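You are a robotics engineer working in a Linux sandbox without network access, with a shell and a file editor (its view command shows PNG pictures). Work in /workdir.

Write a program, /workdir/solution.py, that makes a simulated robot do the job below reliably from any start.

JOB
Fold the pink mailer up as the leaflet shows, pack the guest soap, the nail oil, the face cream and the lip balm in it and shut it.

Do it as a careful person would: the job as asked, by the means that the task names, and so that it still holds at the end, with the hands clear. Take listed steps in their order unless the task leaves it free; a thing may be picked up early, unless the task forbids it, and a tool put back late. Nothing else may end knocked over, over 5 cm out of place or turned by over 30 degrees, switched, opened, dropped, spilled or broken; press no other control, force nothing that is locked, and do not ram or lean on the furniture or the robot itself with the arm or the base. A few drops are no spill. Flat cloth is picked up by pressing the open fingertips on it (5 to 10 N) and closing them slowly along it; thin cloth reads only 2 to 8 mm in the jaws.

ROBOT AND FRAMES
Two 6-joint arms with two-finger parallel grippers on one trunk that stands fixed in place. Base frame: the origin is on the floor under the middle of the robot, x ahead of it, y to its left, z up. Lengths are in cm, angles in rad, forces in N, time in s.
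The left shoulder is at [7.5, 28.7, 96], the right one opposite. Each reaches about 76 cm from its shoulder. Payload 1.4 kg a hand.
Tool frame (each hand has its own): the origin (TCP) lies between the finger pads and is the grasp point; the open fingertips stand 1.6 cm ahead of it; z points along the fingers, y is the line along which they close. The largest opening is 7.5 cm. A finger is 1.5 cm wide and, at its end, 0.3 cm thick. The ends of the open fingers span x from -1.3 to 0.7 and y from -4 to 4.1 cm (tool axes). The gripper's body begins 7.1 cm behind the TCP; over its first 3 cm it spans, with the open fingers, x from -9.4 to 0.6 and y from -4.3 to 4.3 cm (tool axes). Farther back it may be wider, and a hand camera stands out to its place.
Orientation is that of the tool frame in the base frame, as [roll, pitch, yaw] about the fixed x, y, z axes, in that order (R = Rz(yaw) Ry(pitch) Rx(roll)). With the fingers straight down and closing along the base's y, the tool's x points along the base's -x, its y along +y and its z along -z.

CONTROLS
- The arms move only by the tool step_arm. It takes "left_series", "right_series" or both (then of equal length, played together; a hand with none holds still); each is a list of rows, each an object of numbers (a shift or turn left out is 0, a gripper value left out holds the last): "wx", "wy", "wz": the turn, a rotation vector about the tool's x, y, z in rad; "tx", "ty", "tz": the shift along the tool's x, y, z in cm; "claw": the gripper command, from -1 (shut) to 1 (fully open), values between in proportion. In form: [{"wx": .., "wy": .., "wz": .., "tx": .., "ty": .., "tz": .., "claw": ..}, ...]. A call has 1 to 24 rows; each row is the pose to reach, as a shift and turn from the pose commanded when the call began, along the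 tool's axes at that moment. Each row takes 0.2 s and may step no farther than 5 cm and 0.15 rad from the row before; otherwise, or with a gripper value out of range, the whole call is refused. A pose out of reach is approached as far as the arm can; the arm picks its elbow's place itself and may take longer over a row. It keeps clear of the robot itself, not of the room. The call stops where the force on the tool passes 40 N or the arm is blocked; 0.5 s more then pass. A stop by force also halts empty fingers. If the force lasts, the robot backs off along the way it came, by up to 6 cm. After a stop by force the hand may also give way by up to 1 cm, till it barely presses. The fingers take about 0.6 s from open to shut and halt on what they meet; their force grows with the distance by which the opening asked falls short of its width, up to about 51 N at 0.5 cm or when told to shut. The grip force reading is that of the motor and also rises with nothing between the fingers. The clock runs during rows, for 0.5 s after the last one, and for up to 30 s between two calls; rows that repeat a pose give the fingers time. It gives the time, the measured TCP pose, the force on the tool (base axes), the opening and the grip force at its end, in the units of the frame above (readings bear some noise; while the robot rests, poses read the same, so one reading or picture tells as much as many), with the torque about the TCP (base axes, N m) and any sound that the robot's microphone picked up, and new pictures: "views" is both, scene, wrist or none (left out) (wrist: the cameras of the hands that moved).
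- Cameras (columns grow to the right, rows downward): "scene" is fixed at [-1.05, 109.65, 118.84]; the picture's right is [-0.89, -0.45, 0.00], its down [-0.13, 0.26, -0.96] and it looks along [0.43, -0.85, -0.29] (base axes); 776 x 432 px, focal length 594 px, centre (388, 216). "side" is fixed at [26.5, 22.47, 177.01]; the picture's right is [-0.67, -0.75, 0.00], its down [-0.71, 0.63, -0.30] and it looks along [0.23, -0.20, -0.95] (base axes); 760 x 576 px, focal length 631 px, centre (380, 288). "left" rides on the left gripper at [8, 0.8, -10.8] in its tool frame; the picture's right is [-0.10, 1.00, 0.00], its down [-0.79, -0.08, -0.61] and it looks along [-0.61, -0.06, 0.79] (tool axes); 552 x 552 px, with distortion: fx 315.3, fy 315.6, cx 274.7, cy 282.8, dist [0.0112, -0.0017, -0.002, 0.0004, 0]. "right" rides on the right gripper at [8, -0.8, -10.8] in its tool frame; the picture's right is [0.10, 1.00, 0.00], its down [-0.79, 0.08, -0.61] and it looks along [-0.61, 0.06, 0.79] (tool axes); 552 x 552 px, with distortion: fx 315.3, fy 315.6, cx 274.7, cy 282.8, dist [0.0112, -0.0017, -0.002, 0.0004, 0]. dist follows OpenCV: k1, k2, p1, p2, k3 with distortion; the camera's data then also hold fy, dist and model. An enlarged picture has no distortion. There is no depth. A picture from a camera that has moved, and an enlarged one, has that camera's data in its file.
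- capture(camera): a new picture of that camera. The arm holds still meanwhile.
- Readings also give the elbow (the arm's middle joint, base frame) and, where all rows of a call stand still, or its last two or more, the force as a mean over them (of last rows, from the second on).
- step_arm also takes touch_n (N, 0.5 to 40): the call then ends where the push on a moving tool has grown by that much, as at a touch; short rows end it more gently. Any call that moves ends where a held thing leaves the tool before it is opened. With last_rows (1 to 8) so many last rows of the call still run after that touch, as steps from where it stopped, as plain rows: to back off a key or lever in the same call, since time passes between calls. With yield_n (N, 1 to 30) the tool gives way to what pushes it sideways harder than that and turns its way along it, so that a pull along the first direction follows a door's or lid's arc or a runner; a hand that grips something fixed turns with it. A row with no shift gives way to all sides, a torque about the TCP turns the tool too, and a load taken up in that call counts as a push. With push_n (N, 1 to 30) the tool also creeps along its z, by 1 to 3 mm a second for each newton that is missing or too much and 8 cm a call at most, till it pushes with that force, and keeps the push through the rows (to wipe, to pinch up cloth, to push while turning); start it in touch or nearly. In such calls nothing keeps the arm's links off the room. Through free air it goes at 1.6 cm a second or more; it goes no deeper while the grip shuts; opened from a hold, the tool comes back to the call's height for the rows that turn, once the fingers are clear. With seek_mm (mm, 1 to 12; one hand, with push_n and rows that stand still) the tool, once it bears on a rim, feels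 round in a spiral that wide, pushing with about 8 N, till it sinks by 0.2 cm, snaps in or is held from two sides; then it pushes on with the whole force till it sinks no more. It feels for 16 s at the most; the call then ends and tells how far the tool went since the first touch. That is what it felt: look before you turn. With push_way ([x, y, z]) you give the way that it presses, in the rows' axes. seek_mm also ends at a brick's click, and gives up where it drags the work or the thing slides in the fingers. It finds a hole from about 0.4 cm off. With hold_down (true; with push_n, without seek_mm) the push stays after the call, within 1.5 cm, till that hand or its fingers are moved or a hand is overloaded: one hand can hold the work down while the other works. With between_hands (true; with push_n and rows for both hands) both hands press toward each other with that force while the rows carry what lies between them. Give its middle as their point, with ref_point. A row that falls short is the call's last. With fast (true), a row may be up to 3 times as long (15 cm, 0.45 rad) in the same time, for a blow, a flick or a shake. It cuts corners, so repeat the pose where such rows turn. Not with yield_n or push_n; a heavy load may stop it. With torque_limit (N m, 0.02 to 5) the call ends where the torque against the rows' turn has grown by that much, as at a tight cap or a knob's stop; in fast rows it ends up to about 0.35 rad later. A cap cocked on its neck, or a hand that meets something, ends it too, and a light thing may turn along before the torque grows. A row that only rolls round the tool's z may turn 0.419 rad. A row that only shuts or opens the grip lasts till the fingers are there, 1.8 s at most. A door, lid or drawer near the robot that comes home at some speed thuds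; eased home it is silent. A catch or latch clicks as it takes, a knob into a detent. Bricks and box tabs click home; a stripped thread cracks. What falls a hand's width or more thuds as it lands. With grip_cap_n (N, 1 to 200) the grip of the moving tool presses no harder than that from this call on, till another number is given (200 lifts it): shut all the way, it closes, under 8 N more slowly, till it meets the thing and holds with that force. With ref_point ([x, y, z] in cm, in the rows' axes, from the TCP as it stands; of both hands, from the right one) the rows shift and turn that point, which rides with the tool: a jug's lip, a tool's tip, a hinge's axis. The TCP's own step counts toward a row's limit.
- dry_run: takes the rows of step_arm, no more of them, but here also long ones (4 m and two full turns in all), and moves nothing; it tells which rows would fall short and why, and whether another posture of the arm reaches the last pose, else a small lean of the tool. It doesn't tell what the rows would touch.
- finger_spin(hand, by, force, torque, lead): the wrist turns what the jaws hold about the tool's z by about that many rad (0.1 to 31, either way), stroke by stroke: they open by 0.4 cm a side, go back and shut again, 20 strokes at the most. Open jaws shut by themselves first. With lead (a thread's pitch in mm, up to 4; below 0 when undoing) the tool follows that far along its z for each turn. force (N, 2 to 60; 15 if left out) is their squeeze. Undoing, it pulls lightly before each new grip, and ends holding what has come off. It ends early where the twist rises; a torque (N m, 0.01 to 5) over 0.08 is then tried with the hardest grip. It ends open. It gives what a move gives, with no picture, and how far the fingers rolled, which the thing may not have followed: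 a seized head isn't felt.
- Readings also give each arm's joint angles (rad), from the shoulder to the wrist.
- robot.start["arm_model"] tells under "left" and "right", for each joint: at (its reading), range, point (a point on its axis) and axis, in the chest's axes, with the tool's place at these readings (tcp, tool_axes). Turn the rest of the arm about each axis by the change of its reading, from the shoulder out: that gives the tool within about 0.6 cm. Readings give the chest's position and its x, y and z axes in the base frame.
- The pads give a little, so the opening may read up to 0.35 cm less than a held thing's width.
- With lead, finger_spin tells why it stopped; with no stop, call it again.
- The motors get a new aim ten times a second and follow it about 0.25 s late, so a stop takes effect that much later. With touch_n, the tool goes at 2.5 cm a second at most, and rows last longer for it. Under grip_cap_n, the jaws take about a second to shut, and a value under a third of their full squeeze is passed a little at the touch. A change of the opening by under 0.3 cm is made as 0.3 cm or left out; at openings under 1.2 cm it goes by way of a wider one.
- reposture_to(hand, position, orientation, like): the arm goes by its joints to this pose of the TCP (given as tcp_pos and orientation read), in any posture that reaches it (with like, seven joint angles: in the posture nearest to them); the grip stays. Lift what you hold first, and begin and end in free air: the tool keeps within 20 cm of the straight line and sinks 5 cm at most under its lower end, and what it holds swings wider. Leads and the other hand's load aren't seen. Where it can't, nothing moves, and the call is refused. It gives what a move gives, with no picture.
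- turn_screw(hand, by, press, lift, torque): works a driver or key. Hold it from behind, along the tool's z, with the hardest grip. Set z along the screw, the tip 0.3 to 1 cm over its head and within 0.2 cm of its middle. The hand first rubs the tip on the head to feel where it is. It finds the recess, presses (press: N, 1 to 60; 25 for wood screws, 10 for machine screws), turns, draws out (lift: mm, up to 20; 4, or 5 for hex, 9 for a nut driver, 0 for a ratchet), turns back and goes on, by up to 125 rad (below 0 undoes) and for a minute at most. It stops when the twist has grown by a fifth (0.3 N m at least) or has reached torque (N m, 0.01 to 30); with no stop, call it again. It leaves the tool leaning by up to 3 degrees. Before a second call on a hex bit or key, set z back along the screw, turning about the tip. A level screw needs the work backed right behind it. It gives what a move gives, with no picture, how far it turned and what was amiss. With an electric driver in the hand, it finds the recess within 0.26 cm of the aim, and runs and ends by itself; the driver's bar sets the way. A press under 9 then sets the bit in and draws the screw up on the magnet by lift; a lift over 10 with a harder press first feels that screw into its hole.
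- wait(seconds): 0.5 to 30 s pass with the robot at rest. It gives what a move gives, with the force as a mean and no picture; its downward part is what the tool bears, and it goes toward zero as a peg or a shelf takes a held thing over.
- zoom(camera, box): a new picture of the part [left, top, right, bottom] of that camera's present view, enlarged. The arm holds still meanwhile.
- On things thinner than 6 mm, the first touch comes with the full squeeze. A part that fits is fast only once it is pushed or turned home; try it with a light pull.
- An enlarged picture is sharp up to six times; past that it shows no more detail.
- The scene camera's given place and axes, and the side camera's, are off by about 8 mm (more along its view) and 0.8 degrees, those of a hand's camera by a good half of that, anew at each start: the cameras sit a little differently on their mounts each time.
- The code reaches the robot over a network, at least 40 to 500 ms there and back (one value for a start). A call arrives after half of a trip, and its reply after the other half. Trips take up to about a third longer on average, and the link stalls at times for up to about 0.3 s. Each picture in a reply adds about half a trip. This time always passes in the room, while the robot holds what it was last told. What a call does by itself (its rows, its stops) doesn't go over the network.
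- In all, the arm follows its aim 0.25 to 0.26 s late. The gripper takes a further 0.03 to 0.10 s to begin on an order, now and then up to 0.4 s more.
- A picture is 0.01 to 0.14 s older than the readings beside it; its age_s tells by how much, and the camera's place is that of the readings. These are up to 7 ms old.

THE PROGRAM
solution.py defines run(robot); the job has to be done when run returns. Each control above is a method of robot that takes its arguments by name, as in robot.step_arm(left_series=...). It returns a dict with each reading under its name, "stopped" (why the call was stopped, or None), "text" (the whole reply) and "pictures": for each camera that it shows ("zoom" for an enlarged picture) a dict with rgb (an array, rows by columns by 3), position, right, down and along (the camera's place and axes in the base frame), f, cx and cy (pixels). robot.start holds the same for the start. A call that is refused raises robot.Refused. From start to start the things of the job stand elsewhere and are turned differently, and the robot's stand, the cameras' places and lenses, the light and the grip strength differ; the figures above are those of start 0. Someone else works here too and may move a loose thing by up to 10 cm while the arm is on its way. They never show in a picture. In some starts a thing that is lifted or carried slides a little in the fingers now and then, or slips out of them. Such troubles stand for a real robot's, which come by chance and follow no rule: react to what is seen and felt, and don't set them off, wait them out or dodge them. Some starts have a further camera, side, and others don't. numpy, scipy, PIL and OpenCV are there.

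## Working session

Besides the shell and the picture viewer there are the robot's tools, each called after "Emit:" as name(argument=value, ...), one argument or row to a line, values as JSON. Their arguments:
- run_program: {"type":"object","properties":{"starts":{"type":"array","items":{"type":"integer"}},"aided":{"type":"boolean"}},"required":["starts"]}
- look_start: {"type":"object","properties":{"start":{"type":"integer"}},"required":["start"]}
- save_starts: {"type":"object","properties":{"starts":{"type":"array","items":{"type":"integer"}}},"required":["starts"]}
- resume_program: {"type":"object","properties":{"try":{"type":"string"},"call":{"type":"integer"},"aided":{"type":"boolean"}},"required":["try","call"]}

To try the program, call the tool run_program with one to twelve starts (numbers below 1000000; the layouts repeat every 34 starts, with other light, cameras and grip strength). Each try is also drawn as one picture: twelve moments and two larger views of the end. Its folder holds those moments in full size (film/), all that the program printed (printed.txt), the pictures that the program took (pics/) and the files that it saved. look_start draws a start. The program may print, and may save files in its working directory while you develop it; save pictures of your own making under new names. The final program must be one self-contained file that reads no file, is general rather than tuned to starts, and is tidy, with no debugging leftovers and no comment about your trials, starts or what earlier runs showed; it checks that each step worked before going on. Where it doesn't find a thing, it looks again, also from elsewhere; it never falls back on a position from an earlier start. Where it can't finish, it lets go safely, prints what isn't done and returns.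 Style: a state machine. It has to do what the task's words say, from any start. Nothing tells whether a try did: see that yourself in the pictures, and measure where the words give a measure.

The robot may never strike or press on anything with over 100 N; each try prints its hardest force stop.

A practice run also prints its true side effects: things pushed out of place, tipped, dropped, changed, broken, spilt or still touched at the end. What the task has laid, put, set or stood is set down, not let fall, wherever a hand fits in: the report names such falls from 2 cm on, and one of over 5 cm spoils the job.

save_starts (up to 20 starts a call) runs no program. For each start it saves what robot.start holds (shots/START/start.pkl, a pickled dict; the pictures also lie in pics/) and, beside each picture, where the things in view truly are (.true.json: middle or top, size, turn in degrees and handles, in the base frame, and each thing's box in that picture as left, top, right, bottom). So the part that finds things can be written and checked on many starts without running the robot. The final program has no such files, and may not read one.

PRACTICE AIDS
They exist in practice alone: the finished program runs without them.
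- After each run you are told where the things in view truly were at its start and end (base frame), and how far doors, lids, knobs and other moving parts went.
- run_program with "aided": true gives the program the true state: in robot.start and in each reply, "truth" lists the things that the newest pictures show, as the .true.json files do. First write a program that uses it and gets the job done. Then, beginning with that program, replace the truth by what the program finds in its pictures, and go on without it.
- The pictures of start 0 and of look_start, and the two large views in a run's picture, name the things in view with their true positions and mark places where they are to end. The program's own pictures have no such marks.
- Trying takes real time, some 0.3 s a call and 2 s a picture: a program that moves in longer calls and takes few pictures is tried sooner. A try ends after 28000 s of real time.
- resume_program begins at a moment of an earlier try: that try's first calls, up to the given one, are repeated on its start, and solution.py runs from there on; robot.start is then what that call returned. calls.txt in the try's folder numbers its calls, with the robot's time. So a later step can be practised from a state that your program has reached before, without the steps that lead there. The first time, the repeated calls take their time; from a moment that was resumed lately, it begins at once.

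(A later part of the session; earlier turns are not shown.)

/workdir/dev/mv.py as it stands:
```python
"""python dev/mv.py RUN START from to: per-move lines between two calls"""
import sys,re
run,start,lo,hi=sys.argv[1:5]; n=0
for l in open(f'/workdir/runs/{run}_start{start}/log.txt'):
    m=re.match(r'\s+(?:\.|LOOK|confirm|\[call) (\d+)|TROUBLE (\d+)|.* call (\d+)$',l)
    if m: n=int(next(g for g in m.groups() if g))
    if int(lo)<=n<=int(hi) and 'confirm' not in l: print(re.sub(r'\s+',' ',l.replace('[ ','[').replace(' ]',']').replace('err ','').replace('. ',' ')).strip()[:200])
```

View /workdir/runs/062_start51/film.png

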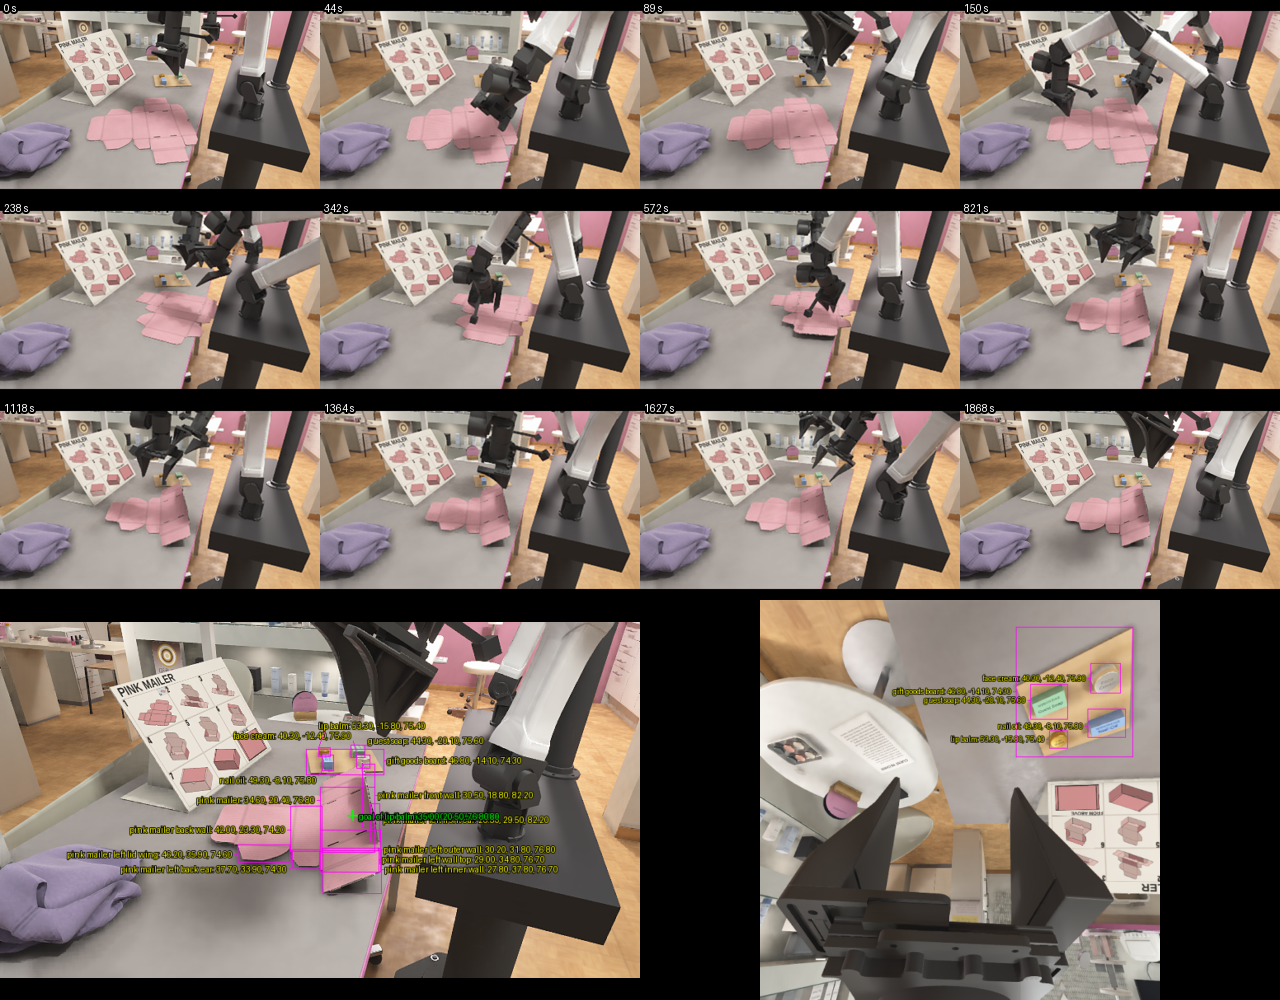

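```bash
cd /workdir && cat src/j_job.py src/h_bench.py
```

```text
# ---------------------------------------------------------------- the job

PATIENCE = 25  # how often a state may be entered
SURVEYED = np.array([(45, 15, TABLE), (55, -15, TABLE), (66, 18, TABLE), (48, 52, TABLE), (30, 22, TABLE)])


class Survey:
    """Finds the flat blank, calibrates both arms on it and maps the table."""

    def __init__(self, rig):
        self.rig = rig
        self.calibration = Calibration({hand: arm.model for hand, arm in rig.arms.items()})
        self.views = [rig.view('right')]

    def take_view(self, hand):
        self.views.append(self.rig.view(hand))
        return self.calibration.add(self.views[-1])

    def circle_blank(self, hand, wanted):
        """Views the blank from postures that differ as much as they can."""
        arm = self.rig.arms[hand]
        middle = apply(on_table(self.calibration.places[-1]), 5 * EX[None])[0]
        postures, used = self.rig.viewpoints(hand, middle, 27, wanted=200), [arm.aim]
        while self.calibration.count(hand) < wanted:
            if len(used) > 3 * wanted:
                raise Trouble(f'the {hand} camera does not show the blank well')
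            used.append(postures[cdist(postures, used, w=[1, 1, 1, 1, 1, 0.36]).min(1).argmax()])
            self.rig.travel(hand, used[-1], WIDE, margin=3)
            self.take_view(hand)

    def carry_out(self):
        """Returns the mailer."""
        rig = self.rig
        rig.travel('right', PARKED['right'])
        self.take_view('left')
        for target in SURVEYED:
            with contextlib.suppress(Trouble):
                rig.face('left', target, 48)
                self.take_view('left')
        if not self.calibration.views:
            raise Trouble('the flat mailer is not to be seen')
        self.circle_blank('left', self.calibration.count('left') + 7)
        rig.travel('left', PARKED['left'])
        self.circle_blank('right', 8)
        rig.face('right', np.array([45, -22, TABLE]), 48)
        self.take_view('right')
        for view in self.views:
            view.pose = rig.arms[view.hand].model.camera(view.q, view.way)
        mailer = Mailer(self.calibration.places[-1])
        rig.room.survey(self.views, mailer)
        return mailer


class Job:
    """The state machine. Each state returns the next one if its work is seen to be done, and else does a piece of it."""

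    def __init__(self, robot):
        self.rig = Rig(robot)
        self.bench = self.packer = None
        self.folds, self.mends, self.pinches = (collections.Counter() for _ in range(3))
        self.latched, self.last_stroke = set(), {}

    @property
    def mailer(self):
        return self.bench.mailer

    def folded(self, name, angle, design, *details):
        """Tells whether a crease rests at an angle, and else folds it once more; each fold makes a little less do."""
        if self.mailer[name] >= angle - 3 * min(self.folds[name], 4):
            return True
        self.bench.perform(design, *details)
        self.folds[name] += 1
        return False

    def mend(self, loose):
        """Puts a panel right that would be in the way of rolling these sides, twice at the most; tells whether there was one."""
        for side in loose:
            outer, wing = f'{side} outer', f'{side} wing'
            for name, amiss, stroke in ((outer, self.mailer[outer] < 16, (tilting, side, 60)),
                                        (wing, self.mailer[wing] > (16 if side == loose[-1] else 9), (flattening_wing, side))):
                if amiss and self.mends[name] < 2:
                    self.mends[name] += 1
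                    self.bench.perform(*stroke)
                    return True
        return False

    def work_side(self, design, side):
        stroke, self.last_stroke[side] = (design, self.mailer.rolled(side)), None
        self.bench.perform(design, side)
        self.last_stroke[side] = stroke

    def pressed(self, side):
        return self.last_stroke.get(side) == (pressing_ridge, self.mailer.rolled(side))

    def seated(self, side):
        """Tells whether a rolled side has been pressed home, and else works on it; it is pinched anew if its tabs have not clicked."""
        if not self.pressed(side):
            return self.work_side(pressing_ridge, side)
        if side in self.latched or self.pinches[side] == 2:
            return True
        self.pinches[side] += 1
        return self.work_side(rolling_side, side)

    def survey(self):
        self.bench = Bench(self.rig, Survey(self.rig).carry_out())
        self.packer = Packer(self.bench)
        return self.break_creases

    def break_creases(self):
        if self.mailer['front'] > 22:
            return self.raise_front
        return self.bench.perform(turning_page)

    def raise_front(self):
        return self.folded('front', 78, raising_front, 143, 20) and self.raise_back

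    def raise_back(self):
        return self.folded('back', 74, raising_back, 143, 20) and self.fold_ears

    def fold_ears(self):
        return all(self.folded(name, 79, folding_ear, name, 143, 10) for name in NAMES if 'ear' in name) and self.bend_sides

    def bend_sides(self):
        return all(self.folded(f'{side} outer', 20, tilting, side, 60) for side in SIDE) and self.roll_sides

    def roll_sides(self):
        """Both sides are rolled in one go; one that springs open is pressed and then rolled again."""
        mailer = self.mailer
        rolled = set(filter(mailer.rolled, SIDE))
        loose = sorted(set(SIDE) - rolled, key=lambda side: (mailer.curled(side), mailer[f'{side} wing'], side))
        self.latched = rolled if self.rig.clicks >= 2 * len(rolled) else self.latched & rolled
        for side in loose:
            self.pinches[side] = 0
        if not all(map(self.seated, sorted(rolled, key=lambda side: (side in self.latched, side)))) or self.mend(loose):
            return None
        if len(loose) == 2:
            self.last_stroke.clear()
            return self.bench.perform(rolling_sides, loose[1])
        if loose:
            sprung = mailer.curled(loose[0]) and not self.pressed(loose[0])
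            return self.work_side(pressing_ridge if sprung else rolling_side, loose[0])
        self.bench.fixed = LATCHED
        self.bench.mailer = self.bench.seen = mailer.changed(LATCHED)
        return self.pack_goods

    def pack_goods(self):
        left = [good for good in self.packer.goods if not good.packed]
        return self.packer.pack(left[0]) if left else self.fold_tuck

    def fold_tuck(self):
        return self.folded('tuck', 46, folding_tuck, 100, 8) and self.fold_wings

    def fold_wings(self):
        return all(self.folded(f'{side} wing', 89, folding_wing, side, 155, 8) for side in SIDE) and self.shut_lid

    def shut_lid(self):
        if self.mailer['lid'] < 72:
            return self.bench.perform(shutting)
        return self.folded('lid', 85, pressing_lid) and self.clear_hands

    def clear_hands(self):
        for hand in SIDE:
            self.bench.park(hand)
        return self.finished

    def finished(self):
        print('The mailer is folded, packed and shut.')

    def give_up(self, state, trouble):
        if self.bench is not None:
            with contextlib.suppress(Trouble):
                self.bench.back_off()
                self.clear_hands()
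        undone = ['the mailer is not folded up'] * (self.bench is None or not self.bench.fixed)
        undone += [f'the {good.name} is not packed' for good in (self.packer.goods if self.packer else list_goods()) if not good.packed]
        undone += ['the hands are not parked' if state == self.clear_hands else 'the mailer is not shut']
        print(f'Stopped at {state.__name__} ({trouble}): {"; ".join(undone)}.')

    def run(self):
        state, visits, trouble = self.survey, 0, None
        while state != self.finished:
            if visits == PATIENCE:
                return self.give_up(state, trouble or 'it does not come right')
            try:
                if trouble and self.bench is not None:
                    self.bench.back_off()
                    self.bench.look()
                following, trouble = state(), None
            except (Trouble, self.rig.robot.Refused, ValueError, IndexError) as error:
                following, trouble = None, error
            state, visits = (following, 0) if following else (state, visits + 1)
        return self.finished()


def run(robot):
    Job(robot).run()


# ---------------------------------------------------------------- working on the mailer

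PARKED = {'left': np.array([-0.7, -0.25, 1.7, 1.3, np.pi / 2, 0]), 'right': np.array([-0.2, -0.25, 1.7, 1.3, np.pi / 2, 0])}


class Bench:
    """Carries out strokes on the mailer and keeps track of it."""

    def __init__(self, rig, mailer):
        self.rig = rig
        self.mailer = self.seen = mailer
        self.loose, self.fixed, self.attempts = [], {}, collections.defaultdict(list)
        self.holder, self.held, self.leaving = None, None, None

    def shapes(self, hand):
        """What a hand has to keep clear of: the mailer as it should be now and, unless that cannot be, as it was last seen."""
        possible = (self.seen.distance(self.rig.arms[hand].balls()) - BALL_RADII).min() > 1
        return [self.mailer, self.seen] if possible and self.holder is None else [self.mailer]

    def turn_to_mailer(self, hand, distance, earlier):
        """Brings a hand's camera to see the mailer, and above all its loose panels, from another side than earlier ones."""
        frames, panels = self.mailer.frames(), RIM_PANEL[::5]
        points = apply(frames[panels], RIM_POINT[::5, None])[:, 0]
        weights = np.where(np.isin(np.array(NAMES)[panels], self.loose), 3.0, 1.0)
        middle = np.average(points, 0, weights)

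        def rate(cameras):
            eyes = cameras[:, :3, 3]
            shown = self.rig.in_sight(cameras, points) & [card_hits(frames, eye, points).min(0) > 0.98 for eye in eyes]
            alike = np.max([unit(eyes - middle) @ unit(eye - middle) for eye in [*earlier, middle]], 0)
            return shown @ weights / weights.sum() - np.abs(unit(eyes - middle)[:, 2] - 0.83) - 1.5 * np.maximum(alike - 0.75, 0)

        self.rig.face(hand, middle, distance, self.shapes(hand), rate)
        arm = self.rig.arms[hand]
        return arm.model.camera(arm.q)[:3, 3]

    def look(self):
        """Finds the mailer's place and shape with both hands' cameras."""
        self.let_go()
        eyes = []
        for distance, enough in ((31, 0.72), (38, 0.65), (46, 0.6), (33, 0.55)):
            for hand in sorted(SIDE, key=lambda hand: self.rig.arms[hand].pose[2, 3]):
                eyes.append(self.turn_to_mailer(hand, distance, eyes))
            views = [self.rig.view(hand) for hand in SIDE]
            guesses = [self.mailer, self.seen]
            if self.seen['front'] < 20:
                guesses += [self.seen.changed({'back': back}, lying=lying) for back in (10, 22, 35) for lying in ('base', 'back')]
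            guesses = [relocated(guess, views) for guess in guesses]
            guess = max(guesses, key=lambda shape: agreement(shape, views, 2))
            found = fit_shape(guess, views, self.loose, self.fixed)
            if shown_share(found, views) > enough:
                hidden = [f'{side} {part}' for side in SIDE if found.rolled(side) for part in FLAP[1:]]
                self.mailer = self.seen = found.changed({name: LATCHED[name] for name in hidden}, lying=found.lying)
                self.loose = []
                return
        raise Trouble('the mailer is not to be seen')

    def confirm(self, hand):
        """Checks with a hand that has come near that the mailer still lies where it was seen."""
        views = [self.rig.view(hand)]
        found = relocated(self.mailer, views)
        moved = np.linalg.norm((found.place - self.mailer.place) * [1, 1, 8])
        if moved > 1.5 and agreement(found, views, 4) > agreement(self.mailer, views, 4) + 30:
            self.mailer = found
            raise Trouble('the mailer has been moved')

    def rows(self, hand, poses, openings, forces):
        q = self.rig.arms[hand].model.joints(poses)
        q = q + yielding(hand, q, forces)
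        return np.c_[q, np.broadcast_to(openings, len(q))]

    def follow(self, hand, poses, openings, forces=np.zeros((1, 3))):
        """Moves a hand along poses at which it pushes with these forces; a hand that holds the card braces against them."""
        paths = {hand: self.rows(hand, poses, openings, forces)}
        if self.holder == OTHER[hand] and np.abs(forces).max() > 0:
            pose, opening, force = (part[-1:] for part in self.held)
            paths[self.holder] = self.rows(self.holder, pose, opening, force - 0.7 * sliding(forces))
        self.rig.play(paths)

    def park(self, hand):
        if self.holder == hand:
            self.let_go()
        if np.abs(self.rig.arms[hand].aim - PARKED[hand]).max() > 0.01:
            self.rig.travel(hand, PARKED[hand], things=self.shapes(hand))

    def approach(self, hand, poses, openings, park=True):
        """Brings a hand to the first of these poses, with the other hand out of the way of them all."""
        arm, other = self.rig.arms[hand], self.rig.arms[OTHER[hand]]
        q = arm.model.joints(poses)
        if park and self.holder is None and gap_between(arm_balls(arm.model, q, openings), other.balls()).min() < 6:
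            self.park(other.hand)
        self.rig.travel(hand, q[0], np.ravel(openings)[0], self.shapes(hand))

    def reach(self, stroke, hand, way):
        self.approach(hand, self.mailer.pose @ np.array([key.pose[way] for key in stroke.keys]),
                      np.array([key.opening[way] for key in stroke.keys]))

    def placed(self, legs):
        """The poses, openings and forces of legs of a stroke, in the robot's frame."""
        poses, openings, forces = map(np.concatenate, zip(*legs))
        return self.mailer.pose @ poses, openings, forces @ self.mailer.pose[:3, :3].T

    def let_go(self):
        hand, self.holder = self.holder, None
        if hand is not None:
            self.follow(hand, *self.leaving)

    def back_off(self):
        """Takes the hands out of the mailer, along their fingers, from wherever a move has ended."""
        for hand, arm in self.rig.arms.items():
            if hand != self.holder and min((shape.distance(arm.balls()) - BALL_RADII).min() for shape in (self.mailer, self.seen)) < 1.5:
                opening = min(arm.jaws + 2, WIDE) if arm.jaws < 1.5 else arm.jaws
                rows = self.rows(hand, arm.pose @ shift(z=-np.r_[0, 0, 0, 0:8]), opening, 0 * EZ)
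                gaps = self.rig.room.body_gap(arm_balls(arm.model, rows[:, :6], opening))
                rows = rows[np.logical_and.accumulate((joint_room(rows[:, :6]) > 0) & (gaps >= min(gaps[0], 0.5)))]
                if len(rows):
                    with contextlib.suppress(Trouble):
                        self.rig.play({hand: rows})
        with contextlib.suppress(Trouble):
            self.let_go()

    def make(self, stroke, plan):
        if plan.hold is not None:
            self.work(plan.hold[0], OTHER[plan.hand], plan.hold[1])
        self.work(stroke, plan.hand, plan.way)
        for sequel in stroke.sequels:
            hand, posture = OTHER[plan.hand], self.rig.arms[plan.hand].balls()
            scores, ways = Planner(self.rig, sequel).beside(hand, self.mailer.place, posture[None])
            if np.isfinite(scores[0]):
                self.work(sequel, hand, ways[0])

    def work(self, stroke, hand, way):
        self.reach(stroke, hand, way)
        if self.holder is None:
            self.confirm(hand)
        self.play(stroke, hand, way)

    def play(self, stroke, hand, way):
        """Goes through a stroke's keys, up to its pause; at steered ones, the hand is led on by as much as it lags."""
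        legs, lead, last_lead = [], np.zeros(3), np.zeros(3)
        last = stroke.pause or len(stroke.keys) - 1
        swings = np.ptp([key.shape.angles for key in stroke.keys], axis=0)
        self.loose += [name for name, swing in zip(NAMES, swings) if swing > 0 and name not in self.loose]
        for k, key in enumerate(stroke.keys[1:last + 1], 1):
            legs.append(stroke.leg(way, k))
            held = stroke.keys[min(k + 1, last)].held
            if k == last or held != key.held or key.dwell or key.steered:
                poses, openings, forces = self.placed(legs)
                lead = lead * key.steered
                leads = np.linspace(last_lead, lead, len(legs[0][0]) + 1)[np.minimum(np.arange(len(poses)) + 1, len(legs[0][0]))]
                self.follow(hand, shift(*leads.T) @ poses, openings, forces)
                self.mailer, legs, last_lead = key.shape.changed(place=self.mailer.place, lying=key.shape.lying), [], lead
            if key.pinched and self.rig.arms[hand].jaws < 0.1:
                raise Trouble(f'the {hand} hand has missed the card')
            if key.dwell or key.steered:
                lag = self.lag(hand, poses[-1], forces[-1], lead)
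                lead = capped(lead + 0.7 * lag * key.steered, 2.0)
                if key.dwell > 3 and lag @ unit(forces[-1]) > 0.2:
                    last_lead = lead = last_lead + min(lag @ unit(forces[-1]), 1.2) * unit(forces[-1])
                    self.follow(hand, shift(*lead) @ poses[-1:], openings[-1:], forces[-1:])
                if key.dwell >= 1:
                    self.rig.wait(key.dwell - 0.5)
            if held != key.held:
                self.park(OTHER[hand])
        if stroke.pause:
            if self.holder is not None:
                self.park(self.holder)
            self.holder, self.held = hand, (shift(*last_lead) @ poses, openings, forces)
            self.leaving = self.placed([stroke.leg(way, k) for k in range(last + 1, len(stroke.keys))])

    def lag(self, hand, pose, force, lead):
        """How far a hand that is led on is short of a pose; it must have met the card about there."""
        lag = tip_of(pose) - tip_of(self.rig.arms[hand].loaded_pose(force))
        if np.linalg.norm([lag, lag + lead], axis=1).min() > 2.5 or (np.array([lag, lag + lead]) @ unit(force)).max() < -1.6:
            raise Trouble(f'the {hand} hand has lost the card')
        return lag

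    def slide_paths(self, goal):
        """Series of places over which the mailer gets to a goal without meeting anything."""
        room, start = self.rig.room, self.mailer.place
        allowed = room.conflicts(self.mailer, start)
        for attempt in range(200):
            stops = start + np.r_[0, np.sort(self.rig.random.random(2)), 1][:, None] * (goal - start)
            stops[1:3] += self.rig.random.normal([-5, 3, 0], [4, 6, 0.1], (2, 3)) * min(attempt / 30, 1)
            size = np.linalg.norm(np.diff(stops, axis=0) * [1, 1, 20], axis=1)
            path = subdivided(stops, np.ceil(size / 1.5))
            if (room.conflicts(self.mailer, path) <= (allowed + 2) * (np.arange(len(path)) < 3)).all():
                yield path

    def slides(self, goals):
        """Paths to the goals, best first, and then paths that go only part of the way."""
        for share, goal in itertools.product((1.0, 0.55, 0.3), goals[:6]):
            for path in itertools.islice(self.slide_paths(goal), 3):
                yield np.r_[[self.mailer.place], path[:int(np.ceil(share * len(path)))]]

    def carry(self, goals):
        """Takes the mailer by its front wall toward one of the goals."""
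        stroke = taking_front(self.mailer, self.rig.random).leave()
        planner = Planner(self.rig, stroke)
        for path in self.slides(goals if len(planner.ways) else []):
            places, clear, grips = shift(z=0.3) @ on_table(path), planner.poses[:, :1], planner.poses[:, 2:3]
            poses = np.concatenate([places[0] @ clear, places[::3] @ grips, places[-1] @ clear], 1)
            choices = []
            for hand, arm in self.rig.arms.items():
                q = arm.model.joints(poses)
                balls = arm_balls(arm.model, q, 3.5)
                card = self.mailer.distance(apply(self.mailer.pose @ inv(places[::3]), balls[:, 1:-1])) - BALL_RADII
                gaps = np.minimum(planner.room_gaps(balls).min(1), card[..., BEHIND_TIP >= 20].min((1, 2)))
                scores = worth([ease(q).min(1) / 0.2, gaps / 1.5, 1.5 - np.abs(np.diff(q, axis=1)).max((1, 2))]) + planner.merits
                choices.append((scores.max(), hand, scores.argmax()))
            score, hand, row = max(choices)
            if np.isfinite(score):
                way, leaving, stroke.keys = planner.ways[row], stroke.keys[2:], stroke.keys[:3]
                self.park(OTHER[hand])
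                self.approach(hand, poses[row], 3.5)
                self.confirm(hand)
                self.play(stroke, hand, way)
                self.follow(hand, places @ grips[row], 0.0)
                self.mailer, stroke.keys = self.mailer.changed(place=path[-1]), leaving
                self.play(stroke, hand, way)
                return True
        return False

    def _draggers(self, hand, path, count=300):
        """Ways for shut fingertips to ride on flat card or the box's sides along a path: their scores, points, poses and balls."""
        rig, model = self.rig, self.rig.arms[hand].model
        points = rig.random.permutation(FACE_POINT[cdist(FACE_POINT, RIM_POINT[RIM_CUT]).min(1) > 2])[:count] + CARD * EZ
        if self.fixed:
            points = spot(rig.random.uniform(-4, 4, count), rig.random.choice([-9, 9], count), 6.1)
        points = points[self.mailer.distance(apply(self.mailer.pose, points)) < 0.3]
        tips = np.swapaxes(apply(on_table(path), points), 0, 1)
        bearing = np.arctan2(tips[..., 1] - 30 * SIDE[hand], tips[..., 0] - 6) / DEG
        pitch = rig.random.uniform(-25, 5, (len(points), 1)) - np.clip(np.hypot(tips[..., 1] - 30 * SIDE[hand], tips[..., 0] - 6).max(1, keepdims=True) - 44, 0, 8)
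        poses = hand_pose(tips.reshape(-1, 3), bearing.ravel(), 0, np.broadcast_to(pitch, bearing.shape).ravel()).reshape(*bearing.shape, 4, 4)
        q = model.joints(poses)
        balls = arm_balls(model, q, 0.0)
        card = self.mailer.distance(apply(self.mailer.pose @ inv(on_table(path)), balls)) - BALL_RADII
        room = np.minimum(np.where(BEHIND_TIP < 6, 9, np.minimum(card, rig.room.gaps(balls))).min(-1), rig.room.body_gap(balls)).min(1)
        scores = worth([ease(q, 0.7).min(1) / 0.2, room / 1.5, (rig.room.depth[grid_cells(tips)].min(1) - 1.5) / 2])
        return [part[np.isfinite(scores)][:60] for part in (scores, points, poses, balls)]

    def drag(self, goals):
        """Both hands press lightly on the mailer and slide it toward one of the goals."""
        for path in self.slides(goals):
            left, right = (self._draggers(hand, path) for hand in SIDE)
            scores = left[0][:, None] + right[0] + worth([(cdist(left[1], right[1]) - 12) / 12])
            for i, j in np.transpose(np.unravel_index(np.argsort(-scores, None), scores.shape))[:300]:
                if np.isfinite(scores[i, j]) and all(gap_between(a, b) > 3 for a, b in zip(left[3][i], right[3][j])):
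                    self._slide({'left': left[2][i], 'right': right[2][j]})
                    self.mailer = self.mailer.changed(place=path[-1])
                    return True
        return False

    def _slide(self, tracks):
        paths = {}
        self.park('right')
        for hand, track in tracks.items():
            self.approach(hand, shift(z=3) @ track[:1], 0.0, park=False)
            pull = 3.3 * unit(np.gradient(track[:, :3, 3], axis=0)) - 5 * EZ
            landing = shift(z=[2, 1.2, 0.6, 0.2, 0, 0, 0])
            pressing = np.outer([0, 0, 0, 0, 0, 2.5, 5], -EZ)
            q = self.rig.arms[hand].model.joints(np.r_[landing @ track[0], track, landing[::-1] @ track[-1], [shift(z=3.5) @ track[-1]]])
            paths[hand] = np.c_[q + yielding(hand, q, np.r_[pressing, pull, pressing[::-1], [0 * EZ]]), np.zeros(len(q))]
        self.confirm('left')
        self.rig.play(paths)

    def prepare(self, stroke, least):
        """A plan for a stroke; or None, after moving the mailer to where the hands can work better."""
        planner = Planner(self.rig, stroke)
        plan = planner.plan(self.mailer.place)
        if plan is None or plan.score < least:
            goals = [other.place for other in planner.other_places() if plan is None or other.score > plan.score + 0.4]
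            if goals and (self.mailer['front'] > 45 and self.carry(goals) or self.drag(goals)):
                self.look()
                return None
        return plan

    def perform(self, design, *details):
        """Makes a stroke and looks at what has come of it."""
        for least in (-0.9, -1.2, -1.6, -np.inf, -np.inf):
            stroke = design(self.mailer, self.rig.random, *details)
            stroke.shun(self.attempts[design, details])
            plan = self.prepare(stroke, least - 0.3 * len(stroke.sequels))
            if plan is not None:
                self.attempts[design, details].append((plan.hand, stroke.attitudes()[plan.way]))
                self.make(stroke, plan)
                return self.look()
        raise Trouble('the hands cannot get at the mailer')
```

```bash
cd /workdir && python dev/mv.py 062 51 56 262 | cut -c1-230
```

```text
drag to (34.78 11.44 101.1) call 56
-> (34.78 11.44 101.1)
LOOK 67 167s n2 sh0.97 cpu3 (32.62 16.13 75.1)
(-0.02 -0.02 0.0)
drag to (34.17 9.83 101.3) call 67
-> (34.17 9.83 101.3)
LOOK 77 202s n2 sh0.96 cpu4 (33.36 11.32 89.0)
(0.04 0.00 -0.1)
plan right -0.53 [-8.1,3.7,0.5] up[-1,2,10] cam[0,-10,2] hold [13.9,3.2,0.7] up[6,1,8] cam[7,2,-7] call 77
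80 l [0.1 0.5 -0.2] F [-1.1 -0.2 -20.4] jaw 4.09
[call 83] right hand out of reach, approached as far as the arm can: row 5 (row 5: the arm would meet the robot's body; short by 0.6 cm and 0.017 rad)
TROUBLE 83 a move was cut short: out of reach
[call 84] right hand out of reach, approached as far as the arm can: row 8 (row 8: the arm would meet the robot's body; short by 0.4 cm and 0.0 rad)
85 l [-0.1 -0.1 0.] F [0.7 0.2 0.7] jaw 4.1
LOOK 91 239s n2 sh0.90 cpu5 (33.35 11.30 88.9)
(-0.02 0.09 0.0)
-- turning_page
plan right -0.61 [-8.1,3.0,0.5] up[-1,1,10] cam[0,-10,1] hold [12.4,2.9,0.7] up[6,2,8] cam[7,2,-7] call 91
94 l [0.1 0.6 -0.1] F [-0.9 -0.3 -20.1] jaw 3.89
96 r [0.2 0.2 0.2] F [7.5 -1.2 -4.1] jaw 7.5
97 r [2 0.7 -0.5] F [-0.1 0.1 0.3] jaw 2.51
TROUBLE 97 the right hand has lost the card
99 l [-0.1 -0 0.1] F [-0.6 -0.2 -2.6] jaw 3.91
LOOK 103 276s n2 sh0.91 cpu4 (33.42 11.26 89.0)
(0.02 0.08 -0.0)
-- turning_page
drag to (37.65 11.25 104.4) call 103
-> (37.65 11.25 104.4)
LOOK 112 310s n2 sh0.96 cpu4 (35.19 11.83 95.4)
(-0.05 0.05 -0.2)
plan right -0.40 [-8.1,-3.7,1.0] up[-1,5,8] cam[1,8,-5] hold [12.4,-2.8,0.7] up[6,0,8] cam[8,0,-6] call 112
115 l [0.2 0.3 -0.1] F [-0.7 0.1 -19.6] jaw 6.79
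117 r [0.3 0.3 0.2] F [7.6 -1.4 -3.9] jaw 7.5
118 r [1.7 0.9 -0.9] F [0.1 0.9 0.5] jaw 2.48
TROUBLE 118 the right hand has lost the card
120 l [-0 0.1 0.] F [-0.2 0.2 -1.7] jaw 6.8
LOOK 124 346s n2 sh0.93 cpu5 (35.20 11.74 95.5)
(-0.03 -0.00 0.0)
-- turning_page
plan right -0.40 [-8.1,-4.0,1.1] up[-1,5,8] cam[1,8,-5] hold [12.1,-2.5,0.7] up[6,2,8] cam[7,2,-7] call 124
127 l [0.2 0.6 -0.2] F [-0.7 -0.2 -19.7] jaw 6.4
129 r [0.3 0.3 0.1] F [7.6 -1.3 -3.9] jaw 7.5
TROUBLE 130 a move was cut short: stopped in row 11 (left hand): the force on the tool passed its limit at 40 N (the readings are from after the stop); the commanded pose is now the measured one
131 l [-0.2 0.4 -0.4] F [1.5 -0.3 3.1] jaw 6.4
LOOK 137 379s n2 sh0.96 cpu5 (35.25 11.66 95.4)
(-0.06 0.11 -0.1)
-- turning_page
plan right -0.81 [-8.2,-4.8,1.2] up[-2,6,8] cam[1,8,-6] hold [13.0,-4.0,0.7] up[6,-1,8] cam[8,-1,-6] call 137
140 l [0.3 0.2 -0.1] F [-0.7 0.1 -19.6] jaw 3.09
142 r [0.2 0.4 0.1] F [7.6 -1.5 -3.9] jaw 7.5
143 r [1.5 1.1 -0.8] F [0.5 0.4 -0.2] jaw 2.53
146 r [0.9 0 0.5] F [-0.3 0.3 0.4] jaw 2.39
147 r [1.5 0.3 0.2] F [0.1 0 0.5] jaw 0.0
TROUBLE 147 the right hand has missed the card
149 l [0 -0 0.] F [-0.2 0.2 -1.5] jaw 3.12
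LOOK 153 425s n2 sh0.88 cpu4 (35.28 11.49 95.3)
(-0.07 0.07 -0.1)
-- turning_page
drag to (37.61 9.65 114.3) call 153
-> (37.61 9.65 114.3)
LOOK 162 459s n2 sh0.96 cpu4 (35.93 10.15 105.0)
(-0.03 0.04 -0.2)
plan right -0.16 [-8.1,5.8,0.8] up[-2,1,10] cam[0,10,-1] hold [13.2,5.0,0.6] up[5,-2,8] cam[8,-2,-6] call 162
165 l [0.3 0.2 -0.1] F [-0.8 0.4 -20.4] jaw 6.48
167 r [0.2 0.2 0.1] F [6.8 -0.4 -1.4] jaw 7.5
168 r [1.4 -0.1 -0.5] F [0.6 0.5 1.] jaw 2.51
171 r [0.7 0 0.2] F [-0.5 0 0.9] jaw 2.39
172 r [1.3 0 0.2] F [0.1 -0.2 0.1] jaw 0.0
TROUBLE 172 the right hand has missed the card
174 l [0 0.1 0.] F [-0.3 0.2 -1.8] jaw 6.5
LOOK 178 506s n2 sh0.97 cpu5 (35.90 10.12 105.0)
(-0.06 0.04 -0.1)
-- turning_page
plan right -0.53 [-8.1,6.6,0.7] up[-1,0,10] cam[0,10,0] hold [13.9,7.1,0.4] up[1,-2,10] cam[-3,9,2] call 178
182 l [0.1 -0.1 -0.1] F [-0.2 0.1 -18.3] jaw 2.45
184 r [0.2 0.2 0.] F [6.7 -0.3 -1.3] jaw 7.5
185 r [-1.6 0.3 -0.8] F [6 0.3 -0.2] jaw 2.55
TROUBLE 187 a move was cut short: stopped in row 2 (left hand): the force on the tool passed its limit at 40 N (the readings are from after the stop); the commanded pose is now the measured one
189 l [-0.2 -0.6 -0.4] F [0.9 -0.1 3.8] jaw 2.46
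LOOK 195 549s n2 sh0.94 cpu4 (36.01 10.06 105.1) back=7
(-0.03 0.09 0.3)
-- turning_page
plan right -0.96 [-8.1,6.5,0.6] up[-1,1,10] cam[0,10,-1] hold [12.3,5.3,0.7] up[5,-3,8] cam[7,-4,-6] call 195
198 l [0.2 0.1 -0.] F [-0.6 0.4 -19.8] jaw 2.39
200 r [0.4 0.1 0.1] F [6.5 -0.2 -1.3] jaw 7.5
201 r [0.3 0.2 -0.9] F [2.1 0.4 1.5] jaw 2.49
204 r [-0.8 0.2 0.] F [2.1 -0 0.5] jaw 2.42
205 r [0.5 0.2 0.2] F [1.5 -0.4 -0.9] jaw 0.2
207 r [1.4 -0.4 0.7] F [-1.7 -0.1 -2.4] jaw 0.21
208 l [-0 -0 -0.] F [0.1 0.2 -0.3] jaw 2.41
211 r [-0 -0.3 0.4] F [0.1 0.1 -1.7] jaw 0.21
213 r [-0.1 0.1 -0.2] F [-0 0.1 0.2] jaw 4.45
LOOK 217 635s n2 sh0.96 cpu6 (36.21 10.39 105.3) front=58 back=28
(-0.05 0.09 0.1)
-- raising_front 143 20
plan right -0.26 [-8.7,3.8,4.0] up[-2,1,10] cam[0,10,-1] hold [1.2,-11.5,0.7] up[6,-3,7] cam[6,-4,-7] call 217
220 l [0.2 0.1 -0.2] F [ 0.3 -0.1 -17.6] jaw 6.09
222 r [-0 0.2 -0.1] F [0.9 -0.6 0.1] jaw 2.53
223 r [0.2 0.4 -0.2] F [2 -0.7 0.2] jaw 2.55
224 r [0.1 0.6 -0.4] F [2.7 -0.6 -0.5] jaw 2.55
225 r [-0.3 0.8 -0.6] F [3 -0.7 -1.7] jaw 2.55
226 r [-0.6 1 -0.7] F [2.4 -0.7 -2.3] jaw 2.53
227 r [-1.2 1.2 -0.5] F [2.7 -1.1 -4.] jaw 2.53
228 r [-1.2 1.2 -0.3] F [3.2 -1.4 -4.9] jaw 2.55
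230 r [-0.1 0.1 -0.3] F [-0 0.2 0.6] jaw 2.53
231 l [-0.1 0.1 -0.3] F [0.4 0.2 -0.7] jaw 6.1
LOOK 235 692s n2 sh0.96 cpu5 (36.24 10.41 105.1) front=81 back=27 lid=4
(-0.02 0.10 -0.1)
-- raising_back 143 20
carry to (37.08 20.53 17.5) call 235
239 l [0.1 -0 0.] F [-0.2 0.3 0.] jaw 0.22
241 l [0.2 -0 -0.] F [-0.3 0.2 0.1] jaw 0.22
242 l [0.1 0.1 -0.] F [-0.2 -0.2 0.2] jaw 3.47
243 l [0 0.1 -0.1] F [-0 -0.1 -0.1] jaw 3.47
-> (37.08 20.53 17.5)
LOOK 260 768s n8 sh0.13 cpu18 (37.08 20.53 17.5) front=81 back=27 lid=4
(1.77 0.23 -3.4) front=5
TROUBLE 260 the mailer is not to be seen
```

```bash
cd /workdir && sed -n 1,330p src/f_strokes.py
```

```text
# ---------------------------------------------------------------- strokes

def hand_pose(at, heading=0, lean=0, pitch=0, twist=0, outer=0):
    """The tool poses that put the fingertips at a point; angles are in degrees.

    The heading (from v) tells which way is outward. The hand leans that way, pitches in the plane of its
    fingers and twists about its own axis. The point lies `outer` cm outward of the middle between the tips.
    """
    corner = 0.6 * np.abs(np.sin(pitch * DEG))
    return (shift(*np.transpose(at)) @ turn(EZ, heading * DEG) @ turn(EX, -lean * DEG) @ shift(0, -outer, corner)
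            @ turn(EY, pitch * DEG) @ shift(z=TIP) @ turn(EZ, twist * DEG) @ DOWN)


def spot(u, v, z):
    return np.column_stack(np.broadcast_arrays(u, v, z))


def steps(first, last, most):
    """Evenly spaced values after the first, up to the last."""
    return np.linspace(first, last, int(np.ceil(abs(last - first) / most)) + 1)[1:]


def heading_of(direction):
    return np.arctan2(-direction[0], direction[1]) / DEG


def rest_angle(angle, dwell=0.0):
    """Where a crease springs back to after it was held at an angle for so long."""
    return (0.66 - 0.12 * np.exp(-dwell / 7)) * (angle - 12)


def effort(rest, angle):
    """The share of its full moment with which a crease that rests at one angle resists being held at another."""
    return np.clip((angle - rest) / (12 + 0.6 * rest), -1, 1)


def side_parts(side):
    return [name for name in NAMES if side in name and 'wing' not in name]


def card_gaps(mailer, poses, openings, touched=(), behind=0.0):
    """How far hands stay from the card, but for fingertips on the touched panels; gaps near the tips count for more."""
    back, radii = BEHIND_TIP[:len(HAND_BALLS)], HAND_BALLS[:, 3]
    balls = hand_balls(mailer.pose @ poses, openings)
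    distance = np.minimum(mailer.distance(balls, [name for name in NAMES if name not in touched]),
                          np.where(back > behind, mailer.distance(balls, touched), np.inf))
    return ((distance - radii) * np.clip(7 / back, 1, 3)).min(-1)


def swept(shapes):
    """The shapes that the mailer has on its way through these, about ten degrees apart."""
    passed = shapes[:1]
    for last, shape in zip(shapes, shapes[1:]):
        count = np.abs(shape.angles - last.angles).max() // (3 * DEG) * (shape.lying == last.lying)
        for angles in subdivided([last.angles, shape.angles], [count + 1]):
            near = 9 * DEG if (angles != shape.angles).any() else 4 * DEG
            if all(np.abs(angles - other.angles).max() > near for other in passed):
                passed.append(Mailer(shape.place, angles, shape.lying))
    return passed


@dataclasses.dataclass
class Key:
    """A moment of a stroke: the mailer's shape, and pose, opening and push for each of the stroke's ways."""
    shape: Mailer
    pose: np.ndarray = None
    opening: np.ndarray = 0.0
    force: np.ndarray = 0.0
    touched: tuple = ()
    behind: float = 4.5
    pace: float = 1.0
    dwell: float = 0.0
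    held: bool = True
    steered: bool = False
    pinched: bool = False


class Stroke:
    """Many ways for a hand to make one stroke on the mailer, while the other hand may hold it down."""

    def __init__(self, mailer, random, count, **first):
        self.mailer, self.random, self.count = mailer, random, count
        self.holding = lambda: holding_down(self, (-11, -21), (22, 21))
        self.latest, self.keys, self.pause = Key(mailer, **first), [], None
        self.gaps, self.costs = np.full(count, 9.0), np.zeros(count)
        self.suits, self.sequels = dict.fromkeys(SIDE, np.zeros(count)), []

    def between(self, low, high):
        return self.random.uniform(low, high, self.count)

    def either(self, *values):
        return self.random.choice(values, self.count)

    def add(self, **changes):
        key = self.latest = dataclasses.replace(self.latest, **{'dwell': 0.0, 'pinched': False, **changes})
        key.opening, key.force = np.broadcast_to(key.opening, self.count), np.broadcast_to(key.force, (self.count, 3))
        self.keys.append(key)
        if changes.keys() & {'shape', 'pose', 'opening'}:
            self.keep_clear(key.shape)

    def hold_during(self, work, force):
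        """The hand presses down, and pauses while the other one works."""
        self.add(force=self.latest.force * [1, 1, 0] - force * EZ, pace=1.3)
        self.pause = len(self.keys) - 1
        for shape in swept([key.shape for key in work if key.held]):
            self.keep_clear(shape)

    def keep_clear(self, shape):
        key, clear = self.latest, self.gaps > 0
        gaps = card_gaps(shape, key.pose[clear], key.opening[clear], key.touched, key.behind)
        self.gaps[clear] = np.minimum(self.gaps[clear], gaps)

    def attitudes(self):
        return self.keys[len(self.keys) // 2].pose[:, :3, :3]

    def shun(self, attempts):
        """Ways count for less the more often a hand has been tried in much the same attitude."""
        for hand in SIDE:
            alike = sum(np.exp(-2.5 * ((self.attitudes() - attitude)**2).sum((1, 2))) for used, attitude in attempts if used == hand)
            self.suits[hand] = self.suits[hand] - 0.4 * np.maximum(alike - 1, 0)

    def leg(self, way, k):
        """The poses, openings and forces of the rows that lead to key k."""
        last, key = self.keys[k - 1:k + 1]
        begin, end = last.pose[way] @ shift(z=TIP), key.pose[way] @ shift(z=TIP)
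        move = as_six(inv(begin) @ end)
        size = max(np.linalg.norm(move[:3]), np.linalg.norm(move[3:]) / 0.1, abs(key.opening[way] - last.opening[way]) / 1.2,
                   np.linalg.norm(key.force[way] - last.force[way]) / 2.5, 0.01)
        count = [np.ceil(size / key.pace)]
        return (np.array([begin @ nudge(six) @ shift(z=-TIP) for six in subdivided([0 * move, move], count)]),
                subdivided([last.opening[way], key.opening[way]], count), subdivided([last.force[way], key.force[way]], count))


def holding_down(work, low, high):
    """Both fingertips press on card between two corners that stays flat while the other hand works."""
    flat = np.flatnonzero(np.all([key.shape.frames()[:, 2, 2] > np.cos(8 * DEG) for key in work.keys if key.held], 0))
    ways = work.random.uniform([*low, -180, -56, 2], [*high, 180, 30, 7], (80000, 5))
    for x, y in itertools.product((-1, 1), (-1j, 1j)):
        corner = ways[:, :2] @ [1, 1j] + (x + y * (ways[:, 4] / 2 + 0.7)) * np.exp(1j * ways[:, 2] * DEG)
        ways = ways[np.isin(panel_at(np.c_[corner.real, corner.imag]), flat)]
    u, v, heading, pitch, opening = ways[:10000].T
    stroke = Stroke(work.mailer, work.random, len(u), touched=np.array(NAMES)[flat], behind=6, opening=opening, pace=0.7)
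    stroke.costs += np.maximum(np.maximum(np.abs(u) - HALF_DEPTH, np.abs(v) - HALF_WIDTH), 0) / 80
    for height in (3, 0):
        stroke.add(pose=hand_pose(spot(u, v, CARD + height), heading, 0, pitch))
    stroke.hold_during(work.keys, 19)
    stroke.add(force=0.0)
    stroke.add(pose=stroke.keys[0].pose)
    return stroke


class Hook(Stroke):
    """The pad of the outer finger catches the edge of a panel and takes it along as a level crease folds."""

    def aim(self, crease, panel, edge, leans, pitches=(-50, 50), lying='base'):
        self.crease, self.panel, self.edge, self.lying = crease, panel, edge, lying
        self.away = np.cross(EZ, CREASE_AXIS[NAMES.index(panel)])
        self.lean, self.pitch, self.twist = self.between(*leans), self.between(*pitches), self.either(0, 180)
        self.costs += np.abs(self.pitch) / pitches[1] / 3

    def move(self, angle, depth, push=0.0, squeeze=None, down=0.0, gap=0.0, **changes):
        """The edge lies so deep on the pad, which pushes across the card, squeezes along it and presses down."""
        shape = self.mailer.changed({self.crease: angle}, lying=self.lying)
        opening = np.interp(angle - 20 * (self.panel == 'lid'), [15, 50], [WIDE, 2.5])
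        frame = shape.frame(self.panel)
        along, normal = frame[:3, :3] @ self.away, frame[:3, 2]
        rise = np.arctan2(along[2], along @ self.away)
        slope = np.maximum((90 - self.lean) * DEG, rise)[:, None]
        tip = (apply(frame, self.edge) - depth * (np.cos(slope) * self.away + np.sin(slope) * EZ)
               - CARD / 2 * normal + gap * self.away)
        lever = ((self.edge - CREASE_AT[NAMES.index(self.crease)]) @ self.away)[:, None] - depth * (slope == rise)
        push = push * CREASE_MOMENT[self.crease] / lever
        if squeeze is None:
            squeeze = push * np.tan(np.maximum(slope - rise + np.interp(angle, [60, 90, 125, 150], [-15, 15, 25, 15]) * DEG, 0))
        self.add(shape=shape, pose=hand_pose(tip, heading_of(self.away), self.lean, self.pitch, self.twist, opening / 2),
                 opening=opening, force=push * normal - squeeze * along - down * EZ, **changes)

    def fold(self, angle, depth, dwell):
        """Folds the crease to an angle, and goes back with it till it is at rest."""
        start = self.mailer[self.crease]
        rest = max(rest_angle(angle, dwell), start)
        self.move(start, -2, gap=1.3)
        self.move(start, depth, gap=1.3)
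        for now in np.r_[start, steps(start, angle, 17)]:
            self.move(now, depth, effort(start, now), pace=0.9, dwell=dwell * (now == angle), steered=now > start)
        for now in steps(angle, rest, 25):
            self.move(now, depth, effort(rest, now), pace=1.0, steered=False)
        self.move(rest, depth, gap=2.0)
        self.move(rest, -2.5, gap=2.2, pace=1.5)
        return self


def front_edge(stroke):
    return spot(-11.43, stroke.between(2.8, 7.3) * stroke.either(-1, 1), 0)


def turning_page(mailer, random):
    """With the lid held down, the front is lifted like a page, which breaks the back crease.

    The fingers then take the front wall and set it down upright, which breaks its crease too.
    """
    stroke = Hook(mailer, random, 1200, touched=('front', 'base'))
    stroke.aim('back', 'front', front_edge(stroke), (6, 12), (-35, 35), 'back')
    stroke.holding = lambda: holding_down(stroke, (8, -12), (14, 12))

    def grip(back, front, opening=0.0, outer=0.0, lying='back', **changes):
        shape = mailer.changed({'back': back, 'front': front}, lying=lying)
        pose = hand_pose(stroke.edge + 2.8 * EX, heading_of(-EX), 90, stroke.pitch, stroke.twist, outer)
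        stroke.add(shape=shape, pose=shape.frame('front') @ pose, opening=opening, **changes)

    start = max(mailer['back'], 8.5)
    if mailer['back'] < 7:
        stroke.move(0, -2.5, gap=0.35)
        stroke.move(0, 0, gap=0.35, pace=0.7)
        stroke.move(0, 0, gap=0.35, down=2.5)
        stroke.move(0, 0, squeeze=2.5, down=2.5, pace=0.4)
        stroke.move(0, 0, squeeze=7, down=5.5, pace=0.8)
        stroke.move(0, 0, squeeze=7, down=1.8, pace=0.25, dwell=0.1)
        stroke.move(0, 0, squeeze=7, pace=1.5)
        stroke.move(12, 0, 1, squeeze=7)
        stroke.move(28, 0, 1, squeeze=6.5)
        stroke.move(40, 0, 1, squeeze=5.5)
        stroke.move(50, 0, 1, squeeze=4.5, dwell=1.5)
        stroke.move(28, 0, squeeze=2.5)
        stroke.move(14, 0, squeeze=1)
        stroke.move(14, 0, gap=1.2)
    else:
        stroke.move(start, -2.5, gap=1.2)
    stroke.move(start, 2, gap=1.2, pace=0.8)
    stroke.move(start, 2, squeeze=1.5)
    for now in steps(start, 62, 15):
        stroke.move(now, 2, effort(start, now), dwell=0.1 * (now == 62))
    grip(78, 0, 2.5, 1.1, behind=6, force=[2, 0, 0])
    grip(78, 0, dwell=5, pinched=True)
    grip(58, 30, force=0.0)
    grip(35, 55)
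    grip(0, 90, held=False)
    grip(35, 110, lying='base', dwell=6)
    grip(35, 80, lying='base')
    stroke.add(shape=mailer.changed({'back': 35, 'front': 60}), opening=4.5)
    stroke.add(pose=stroke.latest.pose @ shift(z=-5))
    return stroke


def raising_front(mailer, random, angle, dwell):
    stroke = Hook(mailer, random, 600, touched=('front',))
    stroke.aim('front', 'front', front_edge(stroke), (45 - min(mailer['front'], 60), 30))
    return stroke.fold(angle, 1.2, dwell)


def raising_back(mailer, random, angle, dwell):
    """The back wall is folded by way of a wing of the lid, whose creases are still stiff."""
    stroke = Hook(mailer, random, 3000, touched=('left wing', 'right wing'))
    share = stroke.between(0.45, 0.7)
    sides = [s for side, s in SIDE.items() if mailer[f'{side} wing'] < mailer[f'{OTHER[side]} wing'] + 18]
    edge = spot(21.65 - 1.72 * share, stroke.either(*sides) * (8.2 + 4.87 * share), 0)
    stroke.aim('back', 'lid', edge, (25 - min(mailer['back'], 40), 45))
    return stroke.fold(angle, 2.4, dwell)


class Pinch(Stroke):
    """The fingers take a panel by its faces and move with it."""

    def take(self, panel, at, away, pitches, depth, opening=3.5):
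        self.panel, self.away, self.depth = panel, away, depth
        self.pitch = self.between(*pitches)
        self.grip = hand_pose(at - depth * away, heading_of(away), 90, self.pitch, self.either(0, 180))
        self.move(self.mailer, depth + 2.5, opening=opening, touched=(panel,), behind=depth + 3)
        self.move(self.mailer)
        self.add(opening=0.0, dwell=0.4, pinched=True)

    def move(self, shape, drawn=0.0, **changes):
        self.add(shape=shape, pose=shape.frame(self.panel) @ shift(*drawn * self.away) @ self.grip, **changes)

    def leave(self):
        self.add(opening=self.keys[0].opening, force=0.0, dwell=0.2, pace=1.0)
        self.move(self.latest.shape, self.depth + 2.5)
        return self


def taking_front(mailer, random, count=100):
    stroke = Pinch(mailer, random, count, held=False)
    stroke.take('front', spot(-11.43, stroke.between(-7, 7), 0), -EX, (-50, 50), 2.8)
    stroke.costs += np.abs(stroke.pitch) / 150
    return stroke


def tilting(mailer, random, side, angle):
    """The mailer is tilted onto a side flap, which the table so bends up."""
    stroke, name = taking_front(mailer, random, 500), f'{side} outer'
    rest = rest_angle(angle, 5)
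    for now in np.r_[steps(0, angle, 15), steps(angle, 0, 15)]:
        stroke.move(mailer.changed({name: now}, lying=name), dwell=5 * (now == angle))
    stroke.latest.shape = mailer.changed({name: rest})
    return stroke.leave()


def flattening_wing(mailer, random, side):
    """The fingers take a wing that has got bent and turn it back."""
    stroke, name, s = Pinch(mailer, random, 3000), f'{side} wing', SIDE[side]
    stroke.take(name, spot(stroke.between(17, 19.5), 13.07 * s, 0), s * EY, (-85, 85), 2.8, 4.5)
    for now in steps(mailer[name], -15, 20):
        stroke.move(mailer.changed({name: now}), dwell=12 * (now == -15))
    stroke.move(mailer.changed({name: 6}))
    return stroke.leave()


def folding_ear(mailer, random, name, angle, dwell):
    return pushing(mailer, random, name, 4.2, (6.8, 7.7) if 'back' in name else (-7.7, -6.8), angle, dwell)


def pushing(mailer, random, name, radius, along, angle, dwell, steered=False):
    """The tip of the shut fingers pushes a panel to an angle and lets it spring back."""
    stroke = Stroke(mailer, random, 30000, touched=(name,), behind=1.5)
    along, start = stroke.between(*along), mailer[name]
    way = np.sign(angle - start)
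    rest = max(rest_angle(angle, dwell), start) if way > 0 else start
    first = np.array([stroke.between(-80, 80), stroke.between(-80, 80), stroke.between(-180, 180)])
    change = random.normal(0, abs(angle - start) / 4, first.shape)
    stroke.costs += np.linalg.norm(change, axis=0) / 400

    def move(now, push=0.0, gap=0.0, drawn=0.0, **changes):
        lean, pitch, twist = first + change * (now - start) / (angle - start)
        pose = turn(EX, -lean * DEG) @ turn(EY, pitch * DEG) @ turn(EZ, twist * DEG)
        middle = mailer.by_crease(name, along, radius, now, -CARD / 2)
        normal = (mailer.by_crease(name, along, radius, now, way - CARD / 2) - middle)[0]
        offset = gap + CARD / 2 + np.abs(normal @ pose[:, :3, :3]) @ [0.6, 0.3, 0]
        stroke.add(shape=mailer.changed({name: now}), **changes,
```

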